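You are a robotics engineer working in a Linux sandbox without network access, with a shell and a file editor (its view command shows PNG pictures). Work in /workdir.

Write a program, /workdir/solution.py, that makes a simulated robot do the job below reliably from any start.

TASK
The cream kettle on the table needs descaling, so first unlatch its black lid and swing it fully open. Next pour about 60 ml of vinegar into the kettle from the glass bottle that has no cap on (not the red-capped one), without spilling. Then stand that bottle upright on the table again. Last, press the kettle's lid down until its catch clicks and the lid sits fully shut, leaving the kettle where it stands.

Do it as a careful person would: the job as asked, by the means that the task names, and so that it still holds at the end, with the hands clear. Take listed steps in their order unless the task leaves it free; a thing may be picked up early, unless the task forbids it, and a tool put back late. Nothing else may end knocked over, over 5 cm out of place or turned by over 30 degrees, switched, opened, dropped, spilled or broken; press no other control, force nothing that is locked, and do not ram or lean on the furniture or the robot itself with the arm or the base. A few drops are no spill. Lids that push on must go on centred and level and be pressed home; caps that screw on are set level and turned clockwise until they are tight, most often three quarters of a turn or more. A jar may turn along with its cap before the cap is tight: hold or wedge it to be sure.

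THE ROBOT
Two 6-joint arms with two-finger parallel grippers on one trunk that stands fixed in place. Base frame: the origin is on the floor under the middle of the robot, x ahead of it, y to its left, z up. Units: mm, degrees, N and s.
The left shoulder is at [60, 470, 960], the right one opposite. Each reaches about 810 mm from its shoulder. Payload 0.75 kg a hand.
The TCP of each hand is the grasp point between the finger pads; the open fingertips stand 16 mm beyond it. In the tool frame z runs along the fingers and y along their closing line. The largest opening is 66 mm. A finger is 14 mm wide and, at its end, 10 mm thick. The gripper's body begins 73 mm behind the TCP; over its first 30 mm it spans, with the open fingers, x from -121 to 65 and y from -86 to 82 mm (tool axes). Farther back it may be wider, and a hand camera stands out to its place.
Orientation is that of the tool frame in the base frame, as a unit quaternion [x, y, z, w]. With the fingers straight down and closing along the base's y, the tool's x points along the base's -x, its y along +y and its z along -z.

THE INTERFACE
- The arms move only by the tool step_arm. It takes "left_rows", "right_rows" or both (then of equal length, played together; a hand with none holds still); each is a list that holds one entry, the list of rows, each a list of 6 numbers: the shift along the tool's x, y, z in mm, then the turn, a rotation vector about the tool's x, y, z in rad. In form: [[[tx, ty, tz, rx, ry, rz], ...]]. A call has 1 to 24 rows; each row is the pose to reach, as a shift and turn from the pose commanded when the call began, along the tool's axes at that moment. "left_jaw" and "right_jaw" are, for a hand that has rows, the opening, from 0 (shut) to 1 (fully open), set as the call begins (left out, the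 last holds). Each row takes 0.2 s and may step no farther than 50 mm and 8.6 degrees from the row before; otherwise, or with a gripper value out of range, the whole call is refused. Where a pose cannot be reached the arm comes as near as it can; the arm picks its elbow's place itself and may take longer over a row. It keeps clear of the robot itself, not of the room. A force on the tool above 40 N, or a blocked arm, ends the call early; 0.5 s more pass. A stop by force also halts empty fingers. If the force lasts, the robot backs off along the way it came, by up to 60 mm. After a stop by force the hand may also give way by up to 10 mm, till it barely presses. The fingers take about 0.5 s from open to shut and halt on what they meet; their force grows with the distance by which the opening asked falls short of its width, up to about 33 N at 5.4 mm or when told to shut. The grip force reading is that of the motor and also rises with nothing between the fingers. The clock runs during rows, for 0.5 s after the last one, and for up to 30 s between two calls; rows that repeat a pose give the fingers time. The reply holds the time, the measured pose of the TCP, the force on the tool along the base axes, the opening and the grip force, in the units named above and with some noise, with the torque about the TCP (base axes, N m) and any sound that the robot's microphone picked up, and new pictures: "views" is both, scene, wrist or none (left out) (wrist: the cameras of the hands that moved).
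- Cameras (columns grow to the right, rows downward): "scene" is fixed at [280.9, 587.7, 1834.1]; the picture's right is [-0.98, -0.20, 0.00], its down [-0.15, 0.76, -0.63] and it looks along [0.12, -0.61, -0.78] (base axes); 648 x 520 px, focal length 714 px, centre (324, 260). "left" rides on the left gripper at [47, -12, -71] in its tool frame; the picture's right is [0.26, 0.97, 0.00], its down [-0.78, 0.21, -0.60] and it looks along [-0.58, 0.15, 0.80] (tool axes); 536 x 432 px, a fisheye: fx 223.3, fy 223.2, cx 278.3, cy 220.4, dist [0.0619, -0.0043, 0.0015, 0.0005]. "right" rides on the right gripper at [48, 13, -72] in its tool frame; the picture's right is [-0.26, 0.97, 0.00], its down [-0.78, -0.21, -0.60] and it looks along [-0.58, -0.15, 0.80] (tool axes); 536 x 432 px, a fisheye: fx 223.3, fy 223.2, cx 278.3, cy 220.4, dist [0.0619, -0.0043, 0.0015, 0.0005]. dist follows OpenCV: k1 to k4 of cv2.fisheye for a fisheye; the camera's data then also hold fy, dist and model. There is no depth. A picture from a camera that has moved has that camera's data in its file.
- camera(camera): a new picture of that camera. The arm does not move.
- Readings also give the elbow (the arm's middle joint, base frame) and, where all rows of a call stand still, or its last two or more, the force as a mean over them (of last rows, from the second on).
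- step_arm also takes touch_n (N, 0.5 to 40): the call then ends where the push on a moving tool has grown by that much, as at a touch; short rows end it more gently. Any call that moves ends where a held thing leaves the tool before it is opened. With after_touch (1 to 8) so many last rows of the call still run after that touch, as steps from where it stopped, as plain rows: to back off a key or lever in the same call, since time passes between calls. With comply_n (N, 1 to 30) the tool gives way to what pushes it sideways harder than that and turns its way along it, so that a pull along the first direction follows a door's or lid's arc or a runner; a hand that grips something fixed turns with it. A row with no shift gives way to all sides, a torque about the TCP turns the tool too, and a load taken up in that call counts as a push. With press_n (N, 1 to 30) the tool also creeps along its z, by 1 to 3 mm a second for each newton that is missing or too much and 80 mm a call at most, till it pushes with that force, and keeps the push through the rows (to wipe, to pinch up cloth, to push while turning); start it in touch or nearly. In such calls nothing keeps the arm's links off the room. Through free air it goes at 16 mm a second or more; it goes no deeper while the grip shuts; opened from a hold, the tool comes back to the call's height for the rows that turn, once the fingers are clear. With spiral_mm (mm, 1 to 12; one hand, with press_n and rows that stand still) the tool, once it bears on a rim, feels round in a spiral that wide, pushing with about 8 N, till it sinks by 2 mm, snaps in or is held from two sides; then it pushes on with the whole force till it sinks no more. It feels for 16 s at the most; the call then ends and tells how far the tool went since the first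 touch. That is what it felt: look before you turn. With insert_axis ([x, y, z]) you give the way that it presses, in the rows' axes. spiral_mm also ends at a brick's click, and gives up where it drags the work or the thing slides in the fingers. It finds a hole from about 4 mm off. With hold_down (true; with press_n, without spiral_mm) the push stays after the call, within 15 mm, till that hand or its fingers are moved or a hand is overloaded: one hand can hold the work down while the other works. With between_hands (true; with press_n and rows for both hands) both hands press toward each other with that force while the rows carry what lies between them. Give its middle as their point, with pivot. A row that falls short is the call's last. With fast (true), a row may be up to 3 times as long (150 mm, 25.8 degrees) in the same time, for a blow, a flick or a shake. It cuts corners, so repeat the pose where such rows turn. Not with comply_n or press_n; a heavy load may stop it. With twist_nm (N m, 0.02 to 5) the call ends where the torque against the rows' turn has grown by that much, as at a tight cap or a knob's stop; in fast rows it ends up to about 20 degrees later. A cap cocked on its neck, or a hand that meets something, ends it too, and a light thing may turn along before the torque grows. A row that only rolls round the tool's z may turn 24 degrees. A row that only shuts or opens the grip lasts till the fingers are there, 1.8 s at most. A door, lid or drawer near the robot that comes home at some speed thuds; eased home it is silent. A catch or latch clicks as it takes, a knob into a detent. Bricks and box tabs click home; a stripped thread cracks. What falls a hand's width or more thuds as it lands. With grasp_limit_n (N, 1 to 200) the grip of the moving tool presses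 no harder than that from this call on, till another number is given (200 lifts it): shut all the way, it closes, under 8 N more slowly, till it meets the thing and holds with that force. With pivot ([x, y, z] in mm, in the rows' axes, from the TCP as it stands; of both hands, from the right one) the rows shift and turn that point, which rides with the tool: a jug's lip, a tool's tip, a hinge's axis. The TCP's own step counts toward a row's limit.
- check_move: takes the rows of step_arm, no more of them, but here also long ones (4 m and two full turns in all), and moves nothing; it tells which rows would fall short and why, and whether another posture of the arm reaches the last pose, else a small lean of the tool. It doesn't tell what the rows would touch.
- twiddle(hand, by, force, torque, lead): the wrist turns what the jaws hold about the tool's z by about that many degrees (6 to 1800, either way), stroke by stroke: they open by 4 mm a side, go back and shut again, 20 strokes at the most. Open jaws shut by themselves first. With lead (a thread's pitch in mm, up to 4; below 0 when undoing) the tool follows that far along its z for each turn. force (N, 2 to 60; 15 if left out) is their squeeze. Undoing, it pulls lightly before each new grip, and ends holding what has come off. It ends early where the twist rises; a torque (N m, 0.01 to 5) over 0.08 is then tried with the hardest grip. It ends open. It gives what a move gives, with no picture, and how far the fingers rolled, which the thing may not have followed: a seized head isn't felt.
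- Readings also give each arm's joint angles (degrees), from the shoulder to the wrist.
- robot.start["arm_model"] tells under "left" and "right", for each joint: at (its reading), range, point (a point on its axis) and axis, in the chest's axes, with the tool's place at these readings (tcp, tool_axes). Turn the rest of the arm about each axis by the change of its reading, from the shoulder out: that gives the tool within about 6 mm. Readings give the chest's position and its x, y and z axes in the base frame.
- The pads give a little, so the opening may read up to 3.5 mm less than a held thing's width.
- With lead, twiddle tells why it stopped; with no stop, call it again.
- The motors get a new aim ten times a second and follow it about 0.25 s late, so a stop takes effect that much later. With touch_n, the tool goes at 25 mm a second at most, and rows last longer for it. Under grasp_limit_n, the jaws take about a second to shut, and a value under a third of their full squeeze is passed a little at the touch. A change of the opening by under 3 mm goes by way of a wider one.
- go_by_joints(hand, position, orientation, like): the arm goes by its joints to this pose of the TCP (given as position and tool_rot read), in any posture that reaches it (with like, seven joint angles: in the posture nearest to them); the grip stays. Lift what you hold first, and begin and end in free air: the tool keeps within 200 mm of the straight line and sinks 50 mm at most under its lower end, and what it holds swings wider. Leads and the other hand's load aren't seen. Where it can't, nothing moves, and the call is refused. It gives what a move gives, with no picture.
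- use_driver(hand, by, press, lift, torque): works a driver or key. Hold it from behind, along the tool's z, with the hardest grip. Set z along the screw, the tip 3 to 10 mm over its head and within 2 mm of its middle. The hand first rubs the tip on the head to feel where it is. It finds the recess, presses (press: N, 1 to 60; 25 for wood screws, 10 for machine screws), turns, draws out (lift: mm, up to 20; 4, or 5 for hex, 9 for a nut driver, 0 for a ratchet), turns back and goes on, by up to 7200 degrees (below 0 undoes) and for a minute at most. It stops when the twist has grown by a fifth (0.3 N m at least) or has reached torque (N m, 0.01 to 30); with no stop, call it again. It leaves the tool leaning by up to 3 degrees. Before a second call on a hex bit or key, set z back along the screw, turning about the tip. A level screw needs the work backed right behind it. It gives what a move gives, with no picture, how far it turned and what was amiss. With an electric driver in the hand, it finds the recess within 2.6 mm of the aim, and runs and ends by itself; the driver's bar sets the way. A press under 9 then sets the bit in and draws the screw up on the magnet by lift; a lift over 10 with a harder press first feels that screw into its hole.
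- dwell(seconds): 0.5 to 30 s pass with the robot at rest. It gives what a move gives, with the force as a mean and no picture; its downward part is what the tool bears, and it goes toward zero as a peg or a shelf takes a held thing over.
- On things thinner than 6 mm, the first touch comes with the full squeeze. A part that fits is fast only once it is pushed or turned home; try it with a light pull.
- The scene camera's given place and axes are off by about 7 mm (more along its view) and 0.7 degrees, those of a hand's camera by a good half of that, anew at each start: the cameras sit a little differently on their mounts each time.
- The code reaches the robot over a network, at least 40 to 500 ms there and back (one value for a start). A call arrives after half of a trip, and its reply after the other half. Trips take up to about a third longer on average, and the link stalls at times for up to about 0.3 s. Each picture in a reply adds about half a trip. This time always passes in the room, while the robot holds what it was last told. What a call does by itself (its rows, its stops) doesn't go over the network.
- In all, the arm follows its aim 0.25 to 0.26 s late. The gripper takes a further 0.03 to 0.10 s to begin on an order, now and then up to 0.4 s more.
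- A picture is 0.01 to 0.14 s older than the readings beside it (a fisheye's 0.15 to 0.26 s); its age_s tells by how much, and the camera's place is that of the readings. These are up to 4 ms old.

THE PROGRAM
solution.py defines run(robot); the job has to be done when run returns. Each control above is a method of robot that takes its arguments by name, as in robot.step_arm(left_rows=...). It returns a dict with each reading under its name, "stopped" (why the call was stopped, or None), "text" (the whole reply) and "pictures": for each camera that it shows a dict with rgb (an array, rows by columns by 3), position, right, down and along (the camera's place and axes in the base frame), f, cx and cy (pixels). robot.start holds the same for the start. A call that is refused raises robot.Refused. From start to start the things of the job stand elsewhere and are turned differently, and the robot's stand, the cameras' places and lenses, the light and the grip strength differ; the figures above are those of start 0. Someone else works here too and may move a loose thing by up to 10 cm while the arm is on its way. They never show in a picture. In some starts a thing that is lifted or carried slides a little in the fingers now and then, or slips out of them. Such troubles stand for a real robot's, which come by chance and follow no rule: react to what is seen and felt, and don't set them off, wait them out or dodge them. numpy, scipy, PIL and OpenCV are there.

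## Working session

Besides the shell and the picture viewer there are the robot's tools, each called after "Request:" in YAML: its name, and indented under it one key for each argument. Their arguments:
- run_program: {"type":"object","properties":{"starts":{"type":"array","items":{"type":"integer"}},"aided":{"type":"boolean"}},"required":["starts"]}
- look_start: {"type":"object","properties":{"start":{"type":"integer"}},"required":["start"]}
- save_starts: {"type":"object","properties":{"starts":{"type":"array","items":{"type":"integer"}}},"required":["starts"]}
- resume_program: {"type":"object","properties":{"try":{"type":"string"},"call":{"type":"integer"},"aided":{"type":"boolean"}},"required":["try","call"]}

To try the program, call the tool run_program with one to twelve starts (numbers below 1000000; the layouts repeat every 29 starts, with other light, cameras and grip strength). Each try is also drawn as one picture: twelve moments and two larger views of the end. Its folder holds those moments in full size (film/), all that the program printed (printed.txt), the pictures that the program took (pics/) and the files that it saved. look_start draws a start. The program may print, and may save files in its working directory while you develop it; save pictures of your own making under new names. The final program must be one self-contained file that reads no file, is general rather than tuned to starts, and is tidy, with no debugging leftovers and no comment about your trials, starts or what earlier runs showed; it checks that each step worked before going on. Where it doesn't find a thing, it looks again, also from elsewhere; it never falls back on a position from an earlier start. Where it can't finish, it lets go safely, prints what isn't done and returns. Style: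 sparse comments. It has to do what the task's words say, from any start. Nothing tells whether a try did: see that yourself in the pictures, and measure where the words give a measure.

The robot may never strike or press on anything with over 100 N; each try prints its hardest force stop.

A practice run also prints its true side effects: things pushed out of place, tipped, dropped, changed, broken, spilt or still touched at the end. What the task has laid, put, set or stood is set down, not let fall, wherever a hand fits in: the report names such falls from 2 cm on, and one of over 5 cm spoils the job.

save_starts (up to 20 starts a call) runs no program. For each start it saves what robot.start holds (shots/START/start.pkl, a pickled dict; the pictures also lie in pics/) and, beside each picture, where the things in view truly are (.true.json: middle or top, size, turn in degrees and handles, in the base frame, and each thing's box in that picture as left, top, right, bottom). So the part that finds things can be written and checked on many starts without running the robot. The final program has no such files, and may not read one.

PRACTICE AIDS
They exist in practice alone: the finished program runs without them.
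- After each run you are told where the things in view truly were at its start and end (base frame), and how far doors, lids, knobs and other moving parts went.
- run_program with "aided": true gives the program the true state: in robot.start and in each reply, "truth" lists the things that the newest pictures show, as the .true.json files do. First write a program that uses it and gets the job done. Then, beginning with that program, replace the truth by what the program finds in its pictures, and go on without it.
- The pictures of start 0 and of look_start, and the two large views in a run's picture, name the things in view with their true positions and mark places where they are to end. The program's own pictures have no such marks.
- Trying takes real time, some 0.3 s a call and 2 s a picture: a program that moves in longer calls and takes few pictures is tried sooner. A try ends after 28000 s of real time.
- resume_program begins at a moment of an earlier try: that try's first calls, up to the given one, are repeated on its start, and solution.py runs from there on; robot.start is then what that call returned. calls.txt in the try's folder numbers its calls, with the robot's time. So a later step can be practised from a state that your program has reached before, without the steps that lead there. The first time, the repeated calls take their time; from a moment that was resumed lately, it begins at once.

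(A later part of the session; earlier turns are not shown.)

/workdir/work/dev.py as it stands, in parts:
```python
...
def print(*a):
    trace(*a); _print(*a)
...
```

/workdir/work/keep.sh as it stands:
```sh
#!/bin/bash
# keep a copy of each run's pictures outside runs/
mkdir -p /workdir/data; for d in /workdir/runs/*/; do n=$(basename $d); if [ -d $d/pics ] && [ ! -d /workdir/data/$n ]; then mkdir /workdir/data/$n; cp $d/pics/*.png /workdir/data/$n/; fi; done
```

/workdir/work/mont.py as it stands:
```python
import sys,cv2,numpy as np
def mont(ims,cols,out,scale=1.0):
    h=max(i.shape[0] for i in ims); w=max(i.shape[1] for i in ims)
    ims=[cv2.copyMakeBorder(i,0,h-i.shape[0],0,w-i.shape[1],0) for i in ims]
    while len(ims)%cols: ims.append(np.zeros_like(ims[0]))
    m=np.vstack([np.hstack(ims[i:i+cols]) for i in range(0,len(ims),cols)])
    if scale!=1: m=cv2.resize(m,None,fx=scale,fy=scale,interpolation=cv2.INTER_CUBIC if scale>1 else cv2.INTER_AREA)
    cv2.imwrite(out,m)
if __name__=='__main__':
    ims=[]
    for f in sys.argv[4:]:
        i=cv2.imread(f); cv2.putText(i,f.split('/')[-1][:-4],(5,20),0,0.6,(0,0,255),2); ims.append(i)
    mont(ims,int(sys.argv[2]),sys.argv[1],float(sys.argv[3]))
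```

View /workdir/runs/033_start203/film.png

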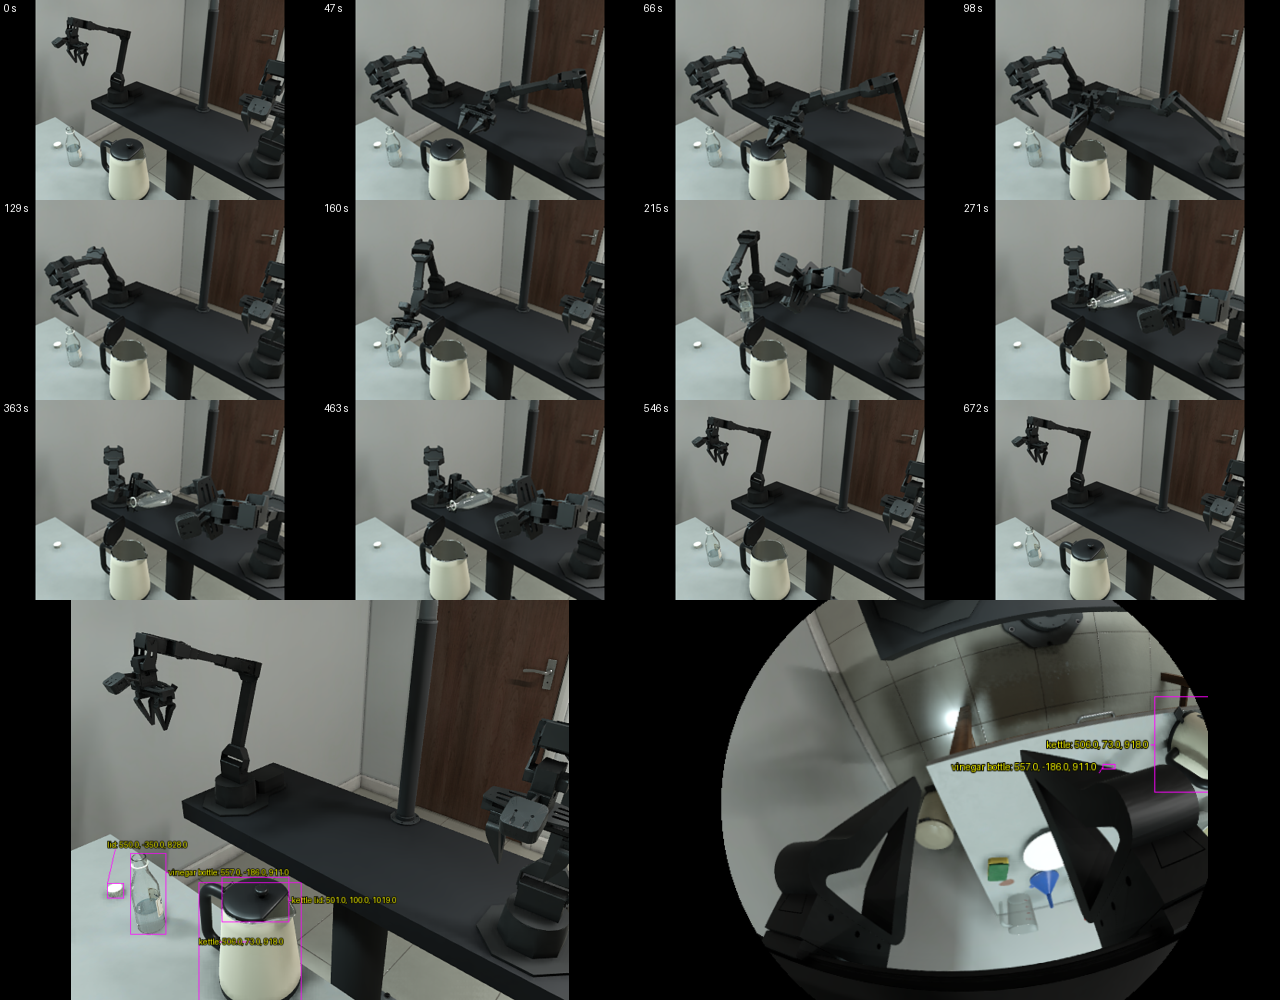

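```bash
cd /workdir && sed -n 80,241p runs/033_start203/calls.txt | paste - - - - | cut -c1-160; ls runs/033_start203/pics | tr '\n' ' ' | cut -c1-2500
```

```text
80 214.9 s step_arm	81 217.7 s step_arm	82 217.8 s camera	83 243.8 s step_arm
84 245.6 s step_arm	85 245.7 s camera	86 247.4 s camera	87 251.2 s step_arm
88 253.2 s step_arm	89 255.0 s step_arm	90 255.1 s camera	91 256.9 s camera
92 261.2 s step_arm	93 262.6 s step_arm	94 262.7 s camera	95 264.4 s camera
96 267.7 s step_arm	97 269.9 s step_arm	98 271.1 s step_arm	99 272.3 s step_arm
100 273.3 s step_arm	101 274.3 s step_arm	102 279.9 s dwell	103 281.7 s step_arm
104 285.5 s step_arm	105 291.2 s step_arm	106 292.6 s step_arm	107 292.7 s camera
108 300.2 s step_arm	109 303.6 s step_arm	110 303.7 s camera	111 312.4 s step_arm
112 315.2 s step_arm	113 315.3 s camera	114 342.5 s step_arm	115 345.1 s step_arm
116 346.6 s step_arm	117 348.6 s step_arm	118 350.4 s step_arm	119 350.5 s camera
120 352.2 s camera	121 356.6 s step_arm	122 357.9 s step_arm	123 358.0 s camera
124 359.8 s camera	125 363.1 s step_arm	126 366.7 s step_arm	127 367.9 s step_arm
128 369.1 s step_arm	129 370.0 s step_arm	130 371.0 s step_arm	131 376.6 s dwell
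132 378.6 s step_arm	133 382.4 s step_arm	134 388.3 s step_arm	135 389.7 s step_arm
136 389.8 s camera	137 397.1 s step_arm	138 400.3 s step_arm	139 400.3 s camera
140 409.0 s step_arm	141 411.9 s step_arm	142 411.9 s camera	143 437.9 s step_arm
144 440.5 s step_arm	145 442.1 s step_arm	146 444.1 s step_arm	147 446.1 s step_arm
148 446.1 s camera	149 447.9 s camera	150 452.1 s step_arm	151 453.5 s step_arm
152 453.5 s camera	153 455.2 s camera	154 458.5 s step_arm	155 462.5 s step_arm
156 463.7 s step_arm	157 464.9 s step_arm	158 465.9 s step_arm	159 466.8 s step_arm
160 467.8 s step_arm	161 473.4 s dwell	162 475.6 s step_arm	163 479.4 s step_arm
164 485.4 s step_arm	165 486.8 s step_arm	166 486.8 s camera	167 494.2 s step_arm
168 497.1 s step_arm	169 497.2 s camera	170 506.1 s step_arm	171 509.7 s step_arm
172 509.8 s camera	173 515.5 s step_arm	174 515.6 s camera	175 518.8 s step_arm
176 519.8 s step_arm	177 520.7 s step_arm	178 522.1 s step_arm	179 523.1 s step_arm
180 524.1 s step_arm	181 525.1 s step_arm	182 526.0 s step_arm	183 527.0 s step_arm
184 528.0 s step_arm	185 529.0 s step_arm	186 530.0 s step_arm	187 530.9 s step_arm
188 531.9 s step_arm	189 533.7 s step_arm	190 535.1 s step_arm	191 536.9 s step_arm
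192 537.0 s camera	193 544.5 s step_arm	194 546.1 s step_arm	195 546.2 s camera
196 574.1 s step_arm	197 576.7 s step_arm	198 576.8 s camera	199 584.2 s step_arm
200 586.8 s step_arm	201 586.9 s camera	202 588.8 s camera	203 593.1 s step_arm
204 593.2 s camera	205 596.5 s step_arm	206 597.4 s step_arm	207 598.4 s step_arm
208 598.5 s camera	209 602.0 s step_arm	210 602.9 s step_arm	211 603.0 s camera
212 609.3 s step_arm	213 609.3 s camera	214 613.3 s step_arm	215 613.4 s camera
216 617.2 s step_arm	217 617.3 s camera	218 621.2 s step_arm	219 621.3 s camera
220 625.2 s step_arm	221 625.2 s camera	222 629.1 s step_arm	223 629.2 s camera
224 633.1 s step_arm	225 633.2 s camera	226 637.2 s step_arm	227 637.3 s camera
228 640.1 s step_arm	229 641.1 s step_arm	230 642.0 s step_arm	231 643.0 s step_arm
232 645.6 s step_arm	233 647.8 s step_arm	234 647.9 s camera	235 651.3 s step_arm
236 652.3 s step_arm	237 652.4 s camera	238 660.1 s step_arm	239 662.6 s step_arm
240 668.4 s step_arm	241 672.3 s step_arm		
000_left.json 000_left.png 000_right.json 000_right.png 000_scene.json 000_scene.png 001_scene.json 001_scene.png 004_right.json 004_right.png 008_right.json 008_right.png 009_left.json 009_left.png 012_left.json 012_left.png 015_left.json 015_left.png 020_left.json 020_left.png 025_right.json 025_right.png 027_right.json 027_right.png 030_right.json 030_right.png 032_right.json 032_right.png 035_right.json 035_right.png 037_right.json 037_right.png 040_right.json 040_right.png 042_right.json 042_right.png 045_right.json 045_right.png 047_right.json 047_right.png 063_scene.json 063_scene.png 066_right.json 066_right.png 068_right.json 068_right.png 074_right.json 074_right.png 076_right.json 076_right.png 079_right.json 079_right.png 085_right.json 085_right.png 089_right.json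 089_right.png 092_right.json 092_right.png 094_right.json 094_right.png 098_left.json 098_left.png 102_left.json 102_left.png 106_right.json 106_right.png 107_left.json 107_left.png 111_right.json 111_right.png 112_left.json 112_left.png 116_right.json 116_right.png 117_left.json 117_left.png 131_right.json 131_right.png 135_left.json 135_left.png 138_left.json 138_left.png 145_right.json 145_right.png 146_left.json 146_left.png 149_right.json 149_right.png 150_left.json 150_left.png 164_right.json 164_right.png 167_left.json 167_left.png 171_left.json 171_left.png 178_right.json 178_right.png 179_left.json 179_left.png 182_right.json 182_right.png 183_left.json 183_left.png 197_right.json 197_right.png 201_left.json 201_left.png 204_right.json 204_right.png 206_right.json 206_right.png 225_right.json 225_right.png 228_scene.json 228_scene.png 232_left.json 232_left.png 235_left.json 235_left.png 236_right.json 236_right.png 238_right.json 238_right.png 242_right.json 242_right.png 245_right.json 245_right.png 248_left.json 248_left.png 250_left.json 250_left.png 252_left.json 252_left.png 254_left.json 254_left.png 256_left.json 256_left.png 258_left.json 258_left.png 260_left.json 260_left.png 262_left.json 262_left.png 270_left.json 270_left.png 273_left.json 273_left.png 
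```

Request:
run_program:
  starts: [209,211,212,213,214,215,216,217,218,219,220,221]

```text
start 209: the program ran to its end; ended at 684 s after 255 calls; force stops 0; side effects: none; picture: runs/035_start209/film.png
truly, at the start (base frame, mm): kettle lid middle [398.0, 114.0, 1019.0], turned to -0.0 degrees (shut 0.0, open 82.0); vinegar bottle middle [276.0, -105.0, 911.0], turned 81.0 degrees; kettle middle [391.0, 86.0, 918.0], turned -102.0 degrees; work table top [630.0, 200.0, 820.0], turned -90.0 degrees; lid middle [350.0, -300.0, 828.0], turned -90.0 degrees
truly, at the end (base frame, mm): kettle lid middle [398.0, 114.0, 1019.0], turned to -0.0 degrees (shut 0.0, open 82.0); vinegar bottle middle [270.0, -102.0, 911.0], turned 73.0 degrees; kettle middle [392.0, 87.0, 918.0], turned -102.0 degrees; work table top [630.0, 200.0, 820.0], turned -90.0 degrees; lid middle [350.0, -300.0, 828.0], turned -90.0 degrees
truly, parts that move: kettle lid turns from 0 (shut) to 82 (open) degrees: -0 at the start, -0 to 82 on the way, -0 at the end; kettle switch turns from 0 (shut) to 14 (open) degrees: -0 at the start, -0 to -0 on the way, 0 at the end
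Done; poured about 67 ml.

start 211: the program ran to its end; ended at 680 s after 250 calls; force stops 0; side effects: none; picture: runs/035_start211/film.png
truly, at the start (base frame, mm): kettle lid middle [425.0, 63.0, 1019.0], turned to -0.0 degrees (shut 0.0, open 82.0); vinegar bottle middle [469.0, -165.0, 911.0], turned 117.0 degrees; kettle middle [429.0, 35.0, 918.0], turned -82.0 degrees; work table top [680.0, 100.0, 820.0], turned -90.0 degrees; lid middle [400.0, -400.0, 828.0], turned -90.0 degrees
truly, at the end (base frame, mm): kettle lid middle [425.0, 61.0, 1019.0], turned to -0.0 degrees (shut 0.0, open 82.0); vinegar bottle middle [471.0, -165.0, 911.0], turned 116.0 degrees; kettle middle [428.0, 33.0, 918.0], turned -83.0 degrees; work table top [680.0, 100.0, 820.0], turned -90.0 degrees; lid middle [400.0, -400.0, 828.0], turned -90.0 degrees
truly, parts that move: kettle lid turns from 0 (shut) to 82 (open) degrees: -0 at the start, -0 to 82 on the way, -0 at the end; kettle switch turns from 0 (shut) to 14 (open) degrees: -0 at the start, -0 to -0 on the way, 0 at the end; left table drawer slides from 0 (shut) to 320 (open) mm: 0 at the start, 0 to 0 on the way, 0 at the end; right table drawer slides from 0 (shut) to 320 (open) mm: 0 at the start, 0 to 0 on the way, 0 at the end
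Done; poured about 61 ml.

start 212: the program ran to its end; ended at 555 s after 228 calls; force stops 0; side effects: none; picture: runs/035_start212/film.png
truly, at the start (base frame, mm): kettle lid middle [370.0, 109.0, 1019.0], turned to -0.0 degrees (shut 0.0, open 82.0); vinegar bottle middle [455.0, -178.0, 911.0], turned -55.0 degrees; kettle middle [375.0, 137.0, 918.0], turned 81.0 degrees; lid middle [400.0, -400.0, 828.0], turned -90.0 degrees
truly, at the end (base frame, mm): kettle lid middle [371.0, 110.0, 1019.0], turned to -0.0 degrees (shut 0.0, open 82.0); vinegar bottle middle [461.0, -177.0, 911.0], turned -66.0 degrees; kettle middle [375.0, 138.0, 918.0], turned 83.0 degrees; lid middle [400.0, -400.0, 828.0], turned -90.0 degrees
truly, parts that move: kettle lid turns from 0 (shut) to 82 (open) degrees: -0 at the start, -0 to 82 on the way, -0 at the end; kettle switch turns from 0 (shut) to 14 (open) degrees: -0 at the start, -0 to -0 on the way, 0 at the end; left table drawer slides from 0 (shut) to 320 (open) mm: 0 at the start, 0 to 0 on the way, 0 at the end; right table drawer slides from 0 (shut) to 320 (open) mm: 0 at the start, 0 to 0 on the way, 0 at the end
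Done; poured about 63 ml.

start 213: the program ran to its end; ended at 611 s after 211 calls; force stops 0; side effects: none; picture: runs/035_start213/film.png
truly, at the start (base frame, mm): kettle lid middle [359.0, 25.0, 1019.0], turned to -0.0 degrees (shut 0.0, open 82.0); vinegar bottle middle [434.0, -323.0, 911.0], turned -67.0 degrees; kettle middle [373.0, 1.0, 918.0], turned -58.0 degrees; lid middle [350.0, -350.0, 828.0], turned -90.0 degrees
truly, at the end (base frame, mm): kettle lid middle [359.0, 25.0, 1019.0], turned to -0.0 degrees (shut 0.0, open 82.0); vinegar bottle middle [437.0, -323.0, 911.0], turned -65.0 degrees; kettle middle [373.0, 1.0, 918.0], turned -58.0 degrees; lid middle [350.0, -350.0, 828.0], turned -90.0 degrees
truly, parts that move: kettle lid turns from 0 (shut) to 82 (open) degrees: -0 at the start, -0 to 82 on the way, -0 at the end; kettle switch turns from 0 (shut) to 14 (open) degrees: -0 at the start, -0 to -0 on the way, 0 at the end
Done; poured about 56 ml.

start 214: the program ran to its end; ended at 604 s after 202 calls; force stops 0; side effects: none; picture: runs/035_start214/film.png
truly, at the start (base frame, mm): kettle lid middle [542.0, 34.0, 1019.0], turned to -0.0 degrees (shut 0.0, open 82.0); vinegar bottle middle [579.0, -188.0, 911.0], turned -5.0 degrees; kettle middle [522.0, 53.0, 918.0], turned 137.0 degrees; work table top [780.0, 100.0, 820.0], turned -90.0 degrees; lid middle [500.0, -400.0, 828.0], turned -90.0 degrees
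truly, at the end (base frame, mm): kettle lid middle [543.0, 35.0, 1019.0], turned to -0.0 degrees (shut 0.0, open 82.0); vinegar bottle middle [580.0, -187.0, 911.0], turned -16.0 degrees; kettle middle [523.0, 54.0, 918.0], turned 138.0 degrees; lid middle [500.0, -400.0, 828.0], turned -90.0 degrees
truly, parts that move: kettle lid turns from 0 (shut) to 82 (open) degrees: -0 at the start, -0 to 82 on the way, -0 at the end; kettle switch turns from 0 (shut) to 14 (open) degrees: -0 at the start, -0 to -0 on the way, 0 at the end; left table drawer slides from 0 (shut) to 320 (open) mm: 0 at the start, 0 to 0 on the way, 0 at the end; right table drawer slides from 0 (shut) to 320 (open) mm: 0 at the start, 0 to 0 on the way, 0 at the end
Done; poured about 61 ml.

start 215: the program ran to its end; ended at 739 s after 243 calls; force stops 0; side effects: none; picture: runs/035_start215/film.png
truly, at the start (base frame, mm): kettle lid middle [412.0, 117.0, 1019.0], turned to -0.0 degrees (shut 0.0, open 82.0); vinegar bottle middle [443.0, -183.0, 911.0], turned 35.0 degrees; kettle middle [409.0, 89.0, 918.0], turned -96.0 degrees; work table top [680.0, 200.0, 820.0], turned -90.0 degrees; lid middle [400.0, -300.0, 828.0], turned -90.0 degrees
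truly, at the end (base frame, mm): kettle lid middle [412.0, 117.0, 1019.0], turned to -0.0 degrees (shut 0.0, open 82.0); vinegar bottle middle [444.0, -180.0, 911.0], turned 22.0 degrees; kettle middle [409.0, 89.0, 918.0], turned -96.0 degrees; work table top [680.0, 200.0, 820.0], turned -90.0 degrees; lid middle [400.0, -300.0, 828.0], turned -90.0 degrees
truly, parts that move: kettle lid turns from 0 (shut) to 82 (open) degrees: -0 at the start, -0 to 82 on the way, -0 at the end; right table drawer slides from 0 (shut) to 320 (open) mm: 0 at the start, 0 to 0 on the way, 0 at the end; kettle switch turns from 0 (shut) to 14 (open) degrees: -0 at the start, -0 to -0 on the way, 0 at the end
Done; poured about 68 ml.

start 216: the program ran to its end; ended at 733 s after 243 calls; force stops 0; side effects: none; picture: runs/035_start216/film.png
truly, at the start (base frame, mm): kettle lid middle [416.0, 104.0, 1019.0], turned to -0.0 degrees (shut 0.0, open 82.0); vinegar bottle middle [441.0, -220.0, 911.0], turned 166.0 degrees; kettle middle [414.0, 76.0, 918.0], turned -94.0 degrees; lid middle [450.0, -300.0, 828.0], turned -90.0 degrees
truly, at the end (base frame, mm): kettle lid middle [416.0, 103.0, 1019.0], turned to -0.0 degrees (shut 0.0, open 82.0); vinegar bottle middle [444.0, -218.0, 911.0], turned 166.0 degrees; kettle middle [414.0, 75.0, 918.0], turned -93.0 degrees; work table top [730.0, 200.0, 820.0], turned -90.0 degrees; lid middle [450.0, -300.0, 828.0], turned -90.0 degrees
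truly, parts that move: kettle lid turns from 0 (shut) to 82 (open) degrees: -0 at the start, -0 to 82 on the way, -0 at the end; right table drawer slides from 0 (shut) to 320 (open) mm: 0 at the start, 0 to 0 on the way, 0 at the end; kettle switch turns from 0 (shut) to 14 (open) degrees: -0 at the start, -0 to -0 on the way, 0 at the end
Done; poured about 55 ml.

start 217: the program ran to its end; ended at 763 s after 301 calls; force stops 0; side effects: none; picture: runs/035_start217/film.png
truly, at the start (base frame, mm): kettle lid middle [427.0, 118.0, 1019.0], turned to -0.0 degrees (shut 0.0, open 82.0); vinegar bottle middle [387.0, -215.0, 911.0], turned 174.0 degrees; kettle middle [430.0, 146.0, 918.0], turned 84.0 degrees; lid middle [400.0, -400.0, 828.0], turned -90.0 degrees
truly, at the end (base frame, mm): kettle lid middle [422.0, 115.0, 1019.0], turned to -0.0 degrees (shut 0.0, open 82.0); vinegar bottle middle [390.0, -212.0, 911.0], turned 171.0 degrees; kettle middle [428.0, 143.0, 918.0], turned 79.0 degrees; lid middle [400.0, -400.0, 828.0], turned -90.0 degrees
truly, parts that move: kettle lid turns from 0 (shut) to 82 (open) degrees: -0 at the start, -0 to 82 on the way, -0 at the end; kettle switch turns from 0 (shut) to 14 (open) degrees: -0 at the start, -0 to -0 on the way, 0 at the end; right table drawer slides from 0 (shut) to 320 (open) mm: 0 at the start, 0 to 0 on the way, 0 at the end; left table drawer slides from 0 (shut) to 320 (open) mm: 0 at the start, 0 to 0 on the way, 0 at the end
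Done; poured about 56 ml.

start 218: the program ran to its end; ended at 598 s after 209 calls; force stops 0; side effects: none; picture: runs/035_start218/film.png
truly, at the start (base frame, mm): kettle lid middle [476.0, 104.0, 1019.0], turned to -0.0 degrees (shut 0.0, open 82.0); vinegar bottle middle [558.0, -151.0, 911.0], turned 161.0 degrees; kettle middle [484.0, 77.0, 918.0], turned -71.0 degrees; work table top [780.0, 100.0, 820.0], turned -90.0 degrees; lid middle [500.0, -400.0, 828.0], turned -90.0 degrees
truly, at the end (base frame, mm): kettle lid middle [475.0, 105.0, 1019.0], turned to -0.0 degrees (shut 0.0, open 82.0); vinegar bottle middle [556.0, -152.0, 911.0], turned 163.0 degrees; kettle middle [484.0, 78.0, 918.0], turned -72.0 degrees; work table top [780.0, 100.0, 820.0], turned -90.0 degrees; lid middle [500.0, -400.0, 828.0], turned -90.0 degrees
truly, parts that move: kettle lid turns from 0 (shut) to 82 (open) degrees: -0 at the start, -0 to 82 on the way, -0 at the end; left table drawer slides from 0 (shut) to 320 (open) mm: 0 at the start, 0 to 0 on the way, 0 at the end; kettle switch turns from 0 (shut) to 14 (open) degrees: -0 at the start, -0 to -0 on the way, 0 at the end; right table drawer slides from 0 (shut) to 320 (open) mm: 0 at the start, 0 to 0 on the way, 0 at the end
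Done; poured about 54 ml.

start 219: the program ran to its end; ended at 788 s after 240 calls; force stops 0; side effects: none; picture: runs/035_start219/film.png
truly, at the start (base frame, mm): kettle lid middle [319.0, 120.0, 1019.0], turned to -0.0 degrees (shut 0.0, open 82.0); vinegar bottle middle [419.0, -239.0, 911.0], turned 60.0 degrees; kettle middle [319.0, 92.0, 918.0], turned -87.0 degrees; lid middle [350.0, -350.0, 828.0], turned -90.0 degrees
truly, at the end (base frame, mm): kettle lid middle [319.0, 120.0, 1019.0], turned to -0.0 degrees (shut 0.0, open 82.0); vinegar bottle middle [422.0, -238.0, 911.0], turned 59.0 degrees; kettle middle [319.0, 92.0, 918.0], turned -87.0 degrees; work table top [630.0, 150.0, 820.0], turned -90.0 degrees; lid middle [350.0, -350.0, 828.0], turned -90.0 degrees
truly, parts that move: kettle lid turns from 0 (shut) to 82 (open) degrees: -0 at the start, -0 to 82 on the way, -0 at the end; kettle switch turns from 0 (shut) to 14 (open) degrees: -0 at the start, -0 to -0 on the way, 0 at the end; right table drawer slides from 0 (shut) to 320 (open) mm: 0 at the start, 0 to 0 on the way, 0 at the end; left table drawer slides from 0 (shut) to 320 (open) mm: 0 at the start, 0 to 0 on the way, 0 at the end
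Done; poured about 58 ml.

start 220: the program ran to its end; ended at 620 s after 222 calls; force stops 0; side effects: none; picture: runs/035_start220/film.png
truly, at the start (base frame, mm): kettle lid middle [475.0, 114.0, 1019.0], turned to -0.0 degrees (shut 0.0, open 82.0); vinegar bottle middle [517.0, -204.0, 911.0], turned -75.0 degrees; kettle middle [491.0, 138.0, 918.0], turned 58.0 degrees; work table top [730.0, 150.0, 820.0], turned -90.0 degrees; lid middle [450.0, -350.0, 828.0], turned -90.0 degrees
truly, at the end (base frame, mm): kettle lid middle [474.0, 113.0, 1019.0], turned to -0.0 degrees (shut 0.0, open 82.0); vinegar bottle middle [519.0, -202.0, 911.0], turned -74.0 degrees; kettle middle [489.0, 136.0, 918.0], turned 59.0 degrees; work table top [730.0, 150.0, 820.0], turned -90.0 degrees; lid middle [450.0, -350.0, 828.0], turned -90.0 degrees
truly, parts that move: kettle lid turns from 0 (shut) to 82 (open) degrees: -0 at the start, -0 to 82 on the way, -0 at the end; kettle switch turns from 0 (shut) to 14 (open) degrees: -0 at the start, -0 to -0 on the way, 0 at the end; right table drawer slides from 0 (shut) to 320 (open) mm: 0 at the start, 0 to 0 on the way, 0 at the end; left table drawer slides from 0 (shut) to 320 (open) mm: 0 at the start, 0 to 0 on the way, 0 at the end
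Done; poured about 57 ml.

start 221: the program ran to its end; ended at 558 s after 219 calls; force stops 0; side effects: none; picture: runs/035_start221/film.png
truly, at the start (base frame, mm): kettle lid middle [411.0, -20.0, 1019.0], turned to -0.0 degrees (shut 0.0, open 82.0); vinegar bottle middle [303.0, -283.0, 911.0], turned -4.0 degrees; kettle middle [439.0, -27.0, 918.0], turned -13.0 degrees; lid middle [350.0, -350.0, 828.0], turned -90.0 degrees
truly, at the end (base frame, mm): kettle lid middle [410.0, -23.0, 1019.0], turned to -0.0 degrees (shut 0.0, open 82.0); vinegar bottle middle [306.0, -283.0, 911.0], turned -5.0 degrees; kettle middle [437.0, -30.0, 918.0], turned -13.0 degrees; work table top [630.0, 150.0, 820.0], turned -90.0 degrees; lid middle [350.0, -350.0, 828.0], turned -90.0 degrees
truly, parts that move: kettle lid turns from 0 (shut) to 82 (open) degrees: -0 at the start, -0 to 82 on the way, -0 at the end; kettle switch turns from 0 (shut) to 14 (open) degrees: -0 at the start, -0 to -0 on the way, 0 at the end
Done; poured about 55 ml.
```

```bash
cd /workdir && work/keep.sh; cat work/chk.py; python work/chk.py 035
```

```text
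from u2 import *
import builtins
from multiprocessing import Pool
cv2.setNumThreads(1)
def trace(*a,**k): pass
def view_of(png):
    p=json.load(open(png[:-4]+'.json')); p['rgb']=np.array(Image.open(png).convert('RGB')); return View(p)
def level(v):
    f=max((find_bottle(v,lv) for lv in (55,80)),key=merit)
    g=Fit(v,Bottle,f.place,-1,SCENE_ERROR+[3,3,0,0]).search()
    return f,vinegar_level(g)
def one(d):
    fs=sorted(glob.glob(d+'/pics/*_scene.png')); (f0,l0),(f1,l1)=[level(view_of(f)) for f in (fs[0],fs[-1])]
    said=open(d+'/printed.txt').read().strip().split('\n')[-1]
    print(os.path.basename(d),'outline %.1f -> %.1f: %.0f ml'%(f0.setting,f1.setting,(f0.setting-f1.setting)*ML_PER_MM),'| tint',l0 and round(l0,1),l1 and round(l1,1),l0 and l1 and '%.0f ml'%((l0-l1)*ML_PER_MM),'|',said,flush=True)
    ims=[overlay(f,330,text=os.path.basename(d)[9:]+' %.0f'%f.setting) for f in (f0,f1)]
    return np.hstack([cv2.copyMakeBorder(i,0,max(0,330-i.shape[0]),0,max(0,190-i.shape[1]),0)[:330,:190] for i in ims])
if __name__=='__main__':
    ds=sorted(glob.glob('/workdir/runs/%s_start*'%sys.argv[1]))
    with Pool() as p: ims=p.map(one,ds)
    ims+=[ims[0]*0]*(-len(ims)%5)
    cv2.imwrite('v4.jpg',np.vstack([np.hstack(ims[i:i+5]) for i in range(0,len(ims),5)]),[1,92])
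    level steps 0.659 0.123 0.0
    level steps 0.75 0.05 0.0
035_start212 outline 81.2 -> 54.9: 60 ml | tint 82.9 54.7 64 ml | Done; poured about 63 ml.
    level steps 0.661 0.081 0.5
    level steps 0.569 0.241 0.0
035_start209 outline 80.1 -> 52.9: 62 ml | tint 79.7 51.9 63 ml | Done; poured about 67 ml.
    level steps 0.627 0.137 0.0
    level steps 0.647 0.158 0.0
035_start211 outline 78.5 -> 53.0: 58 ml | tint 76.4 50.0 60 ml | Done; poured about 61 ml.
    level steps 0.603 0.051 0.12
    level steps 0.654 0.068 0.08
035_start213 outline 81.9 -> 58.2: 54 ml | tint 82.8 59.0 54 ml | Done; poured about 56 ml.
    level steps 0.5 0.271 0.12
    level steps 0.687 0.34 0.0
035_start214 outline 82.6 -> 83.9: -3 ml | tint 85.0 57.5 62 ml | Done; poured about 61 ml.
    level steps 0.705 0.068 0.79
    level steps 0.601 0.045 0.75
035_start216 outline 81.7 -> 56.0: 59 ml | tint 81.8 56.0 59 ml | Done; poured about 55 ml.
    level steps 0.783 0.14 0.0
    level steps 0.654 0.143 0.0
035_start215 outline 81.2 -> 53.5: 63 ml | tint 82.5 52.1 69 ml | Done; poured about 68 ml.
    level steps 0.596 0.024 0.67
    level steps 0.49 0.042 0.67
035_start217 outline 81.8 -> 56.9: 57 ml | tint 81.9 57.6 55 ml | Done; poured about 56 ml.
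    level steps 0.095 0.095 1.0
    level steps 0.175 0.107 1.0
035_start220 outline 78.5 -> 54.9: 54 ml | tint None None None | Done; poured about 57 ml.
    level steps 0.338 0.164 0.75
    level steps 0.281 0.261 0.75
035_start218 outline 80.9 -> 56.5: 55 ml | tint 78.5 None None | Done; poured about 54 ml.
    level steps 0.336 0.234 0.0
    level steps 0.302 0.152 0.38
035_start221 outline 81.1 -> 82.6: -3 ml | tint None 59.0 None | Done; poured about 55 ml.
    level steps 0.573 0.083 0.0
    level steps 0.461 0.21 0.0
035_start219 outline 81.8 -> 55.2: 61 ml | tint 82.9 53.9 66 ml | Done; poured about 58 ml.
```

View /workdir/work/v4.jpg

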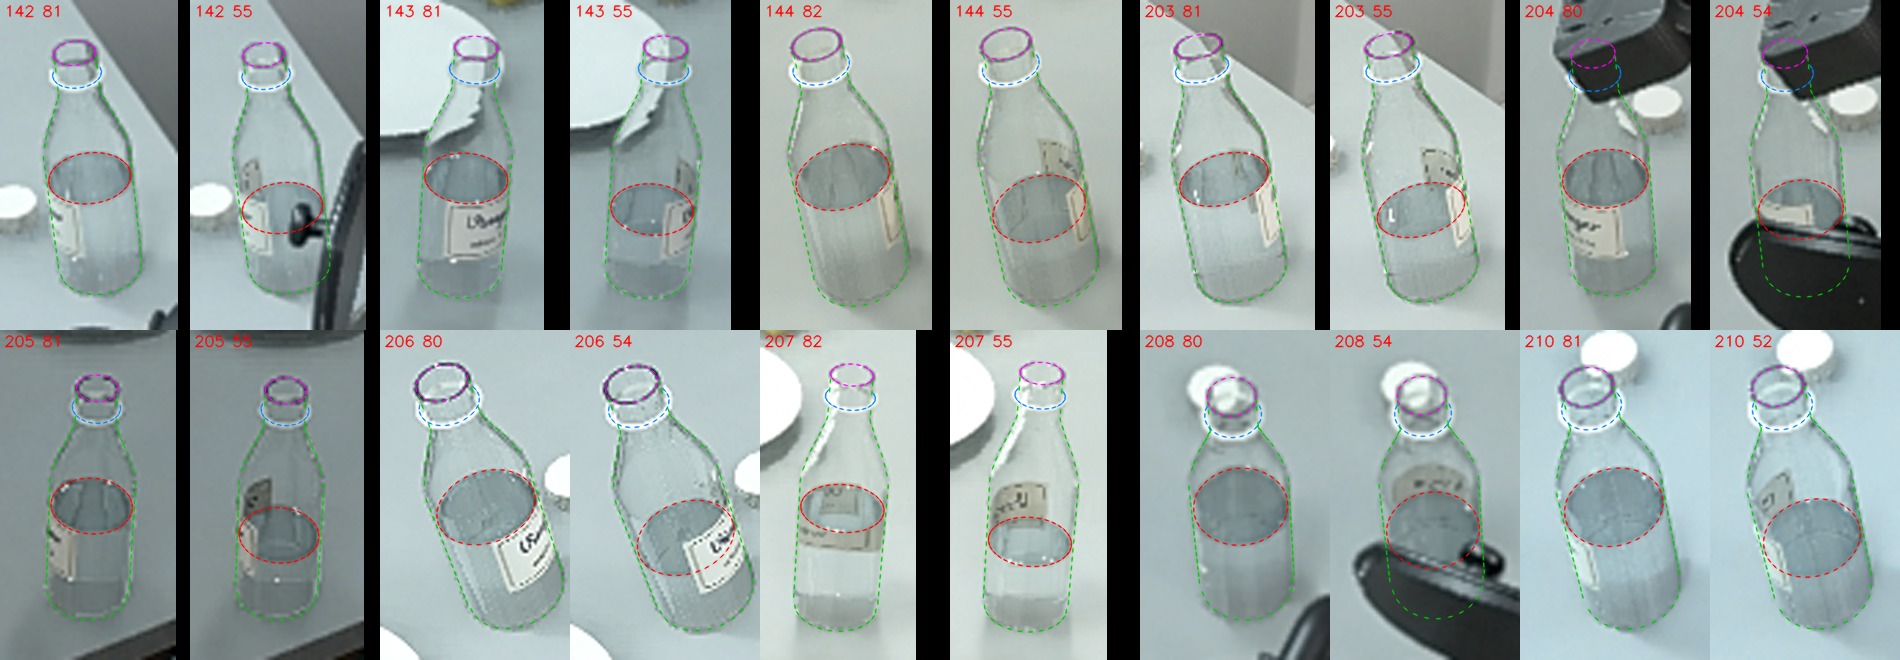

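```bash
cd /workdir && ls -la v4.jpg work/v4.jpg 2>&1; cat work/u2.py | head -40
```

```text
-rw-r--r-- 1 agent agent 333808 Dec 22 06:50 v4.jpg
-rw-r--r-- 1 agent agent 258294 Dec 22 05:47 work/v4.jpg
import json,pickle,sys,glob,time,os
sys.path.insert(0,'/workdir/work')
from mont import mont
for _f in sorted(glob.glob('/workdir/src/[a-y]_*.py')): exec(compile(open(_f).read(),_f,'exec'))
np.set_printoptions(suppress=True, linewidth=200)
def start(i):
    s=pickle.load(open(f'/workdir/shots/{i}/start.pkl','rb')); t={}
    for c in ['left','right','scene']:
        for th in json.load(open(f'/workdir/shots/{i}/pics/000_{c}.true.json'))['things']: t[th['name']]=th
    return s,t
def tool(r,c): return pose(Rotation.from_quat(r[c+'_tool_rot']).as_matrix(),r[c+'_position'])
def gam(im,g=0.55): return (255*(np.clip(im,0,255)/255.)**g).astype(np.uint8)
def kpose(t):
    pv=np.array(t['kettle lid']['pivot'],float); k=np.array(t['kettle']['centre'],float)
    h=heading(t['kettle']['yaw']); p=((pv-58*h)+(k-28*h))/2
    return pose(turn(UP,t['kettle']['yaw']),[p[0],p[1],820])
def bpose(t): c=t['vinegar bottle']['centre']; return shift(c[0],c[1],820)
COL=[(0,0,255),(0,200,0),(255,0,255),(255,128,0)]
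def overlay(fit,size=480,g=0.75,text='',crop=True,pad=12):
    v=fit.view; E=moved(fit.in_camera(fit.x),fit.outline()); uv,n=v.project(E); ok=v.shows(uv)
    im=gam(v.rgb[:,:,::-1],g); lo=np.array([0,0]); uv,n,E=uv[ok],n[ok],E[ok]
    if crop and len(uv):
        lo=np.maximum(uv.min(0)-pad,0).astype(int); hi=np.minimum(uv.max(0)+pad,im.shape[1::-1]).astype(int); im=im[lo[1]:hi[1],lo[0]:hi[0]]
    sc=size/max(im.shape[:2]); im=cv2.resize(im,None,fx=sc,fy=sc,interpolation=cv2.INTER_CUBIC)
    for p,m,k in zip((uv-lo+.5)*sc-.5,n,E[:,KIND]):
        t=np.array([-m[1],m[0]])*2.2
        cv2.line(im,tuple(((p-t)*16).astype(int)),tuple(((p+t)*16).astype(int)),COL[int(k)],1,cv2.LINE_AA,4)
    cv2.putText(im,text,(4,16),0,0.5,(0,0,255),1,cv2.LINE_AA)
    return im
def trace(*a,quiet=False): quiet or print('   ',*a)
def show(*a): pass
from PIL import Image
def load_run(d):
    d='/workdir/runs/'+d if not d.startswith('/') else d
    LOG,FITS=pickle.load(open(d+'/log.pkl','rb'))
    files={}
    for c in ('left','right','scene'):
        fs=sorted(glob.glob(d.replace('/runs/','/data/')+'/*_%s.png'%c)); idx=[i for i,(m,kw,r) in enumerate(LOG) if c in (r.get('pictures') or {})]
        for i,f in zip(idx,fs): LOG[i][2]['pictures'][c]['file']=f
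    return LOG,FITS
```

View /workdir/v4.jpg

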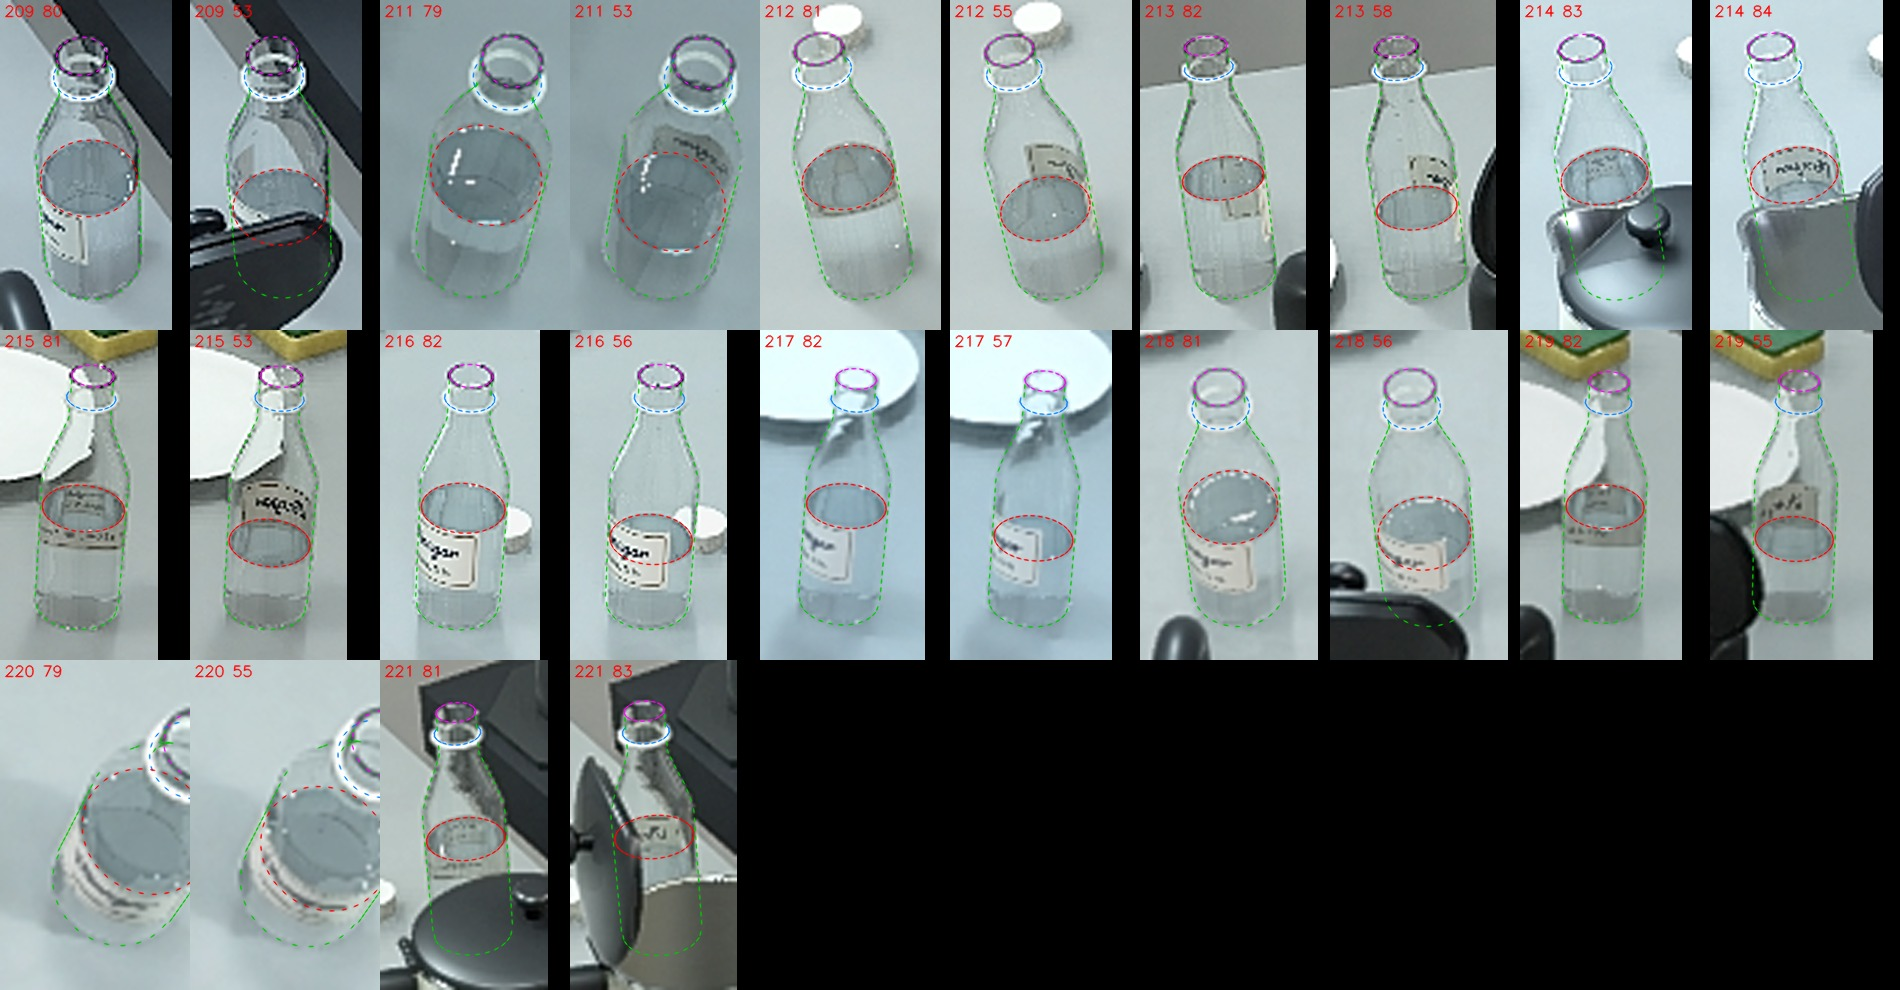

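```bash
cd /workdir/work && cat > v8.py <<'E'
import glob,sys,cv2,numpy as np,os
rows=[]
for s in sys.argv[1:]:
    fs=sorted(glob.glob('/workdir/runs/035_start%s/pics/*.png'%s))
    names=[os.path.basename(f)[:-4] for f in fs]
    print(s,' '.join(names))
E
python v8.py 214 221
```

```text
214 000_left 000_right 000_scene 001_scene 005_left 009_left 010_right 013_right 015_right 018_right 021_left 023_left 026_left 028_left 031_left 033_left 036_left 038_left 041_left 049_left 052_left 061_scene 064_right 066_right 069_right 071_right 073_right 075_right 079_right 081_right 084_right 088_left 093_left 097_right 098_left 103_right 104_left 107_right 108_left 124_right 127_right 130_left 134_left 141_right 142_left 145_right 146_left 160_right 163_left 167_right 169_right 187_right 190_scene 194_left 198_left 199_right 201_right 204_right 206_right 208_left 210_left 212_left 214_left 216_left 219_left 221_left 223_left 230_left 233_left
221 000_left 000_right 000_scene 001_scene 004_left 009_left 010_right 013_right 015_right 019_right 026_left 028_left 031_left 033_left 036_left 038_left 041_left 043_left 046_left 054_left 057_left 063_scene 067_right 071_right 073_right 075_right 078_right 080_right 083_right 086_right 088_right 092_left 095_left 097_right 098_left 103_right 104_left 107_right 108_left 122_right 125_left 127_left 133_right 134_left 137_right 138_left 153_right 156_left 158_left 164_right 165_left 168_right 169_left 182_right 185_left 188_right 190_right 208_right 212_scene 215_left 218_left 219_right 221_right 223_right 226_right 228_left 230_left 232_left 234_left 236_left 239_left 241_left 243_left 250_left 253_left
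```

```bash
cd /workdir/work && cat > v8.py <<'E'
import cv2,numpy as np
sets={'214':['088_left','130_left','163_left','064_right','187_right'],'221':['092_left','127_left','158_left','185_left','208_right']}
rows=[]
for s,ns in sets.items():
    ims=[]
    for n in ns:
        im=cv2.imread('/workdir/runs/035_start%s/pics/%s.png'%(s,n))
        im=(255*(im/255.)**0.75).astype(np.uint8)[30:400,120:440]
        im=cv2.resize(im,None,fx=1.25,fy=1.25,interpolation=cv2.INTER_CUBIC)
        cv2.putText(im,s+' '+n,(4,18),0,0.6,(0,0,255),1,cv2.LINE_AA); ims.append(im)
    rows.append(np.hstack(ims))
cv2.imwrite('v8.jpg',np.vstack(rows),[1,92])
E
python v8.py
```

```text
(no output)
```

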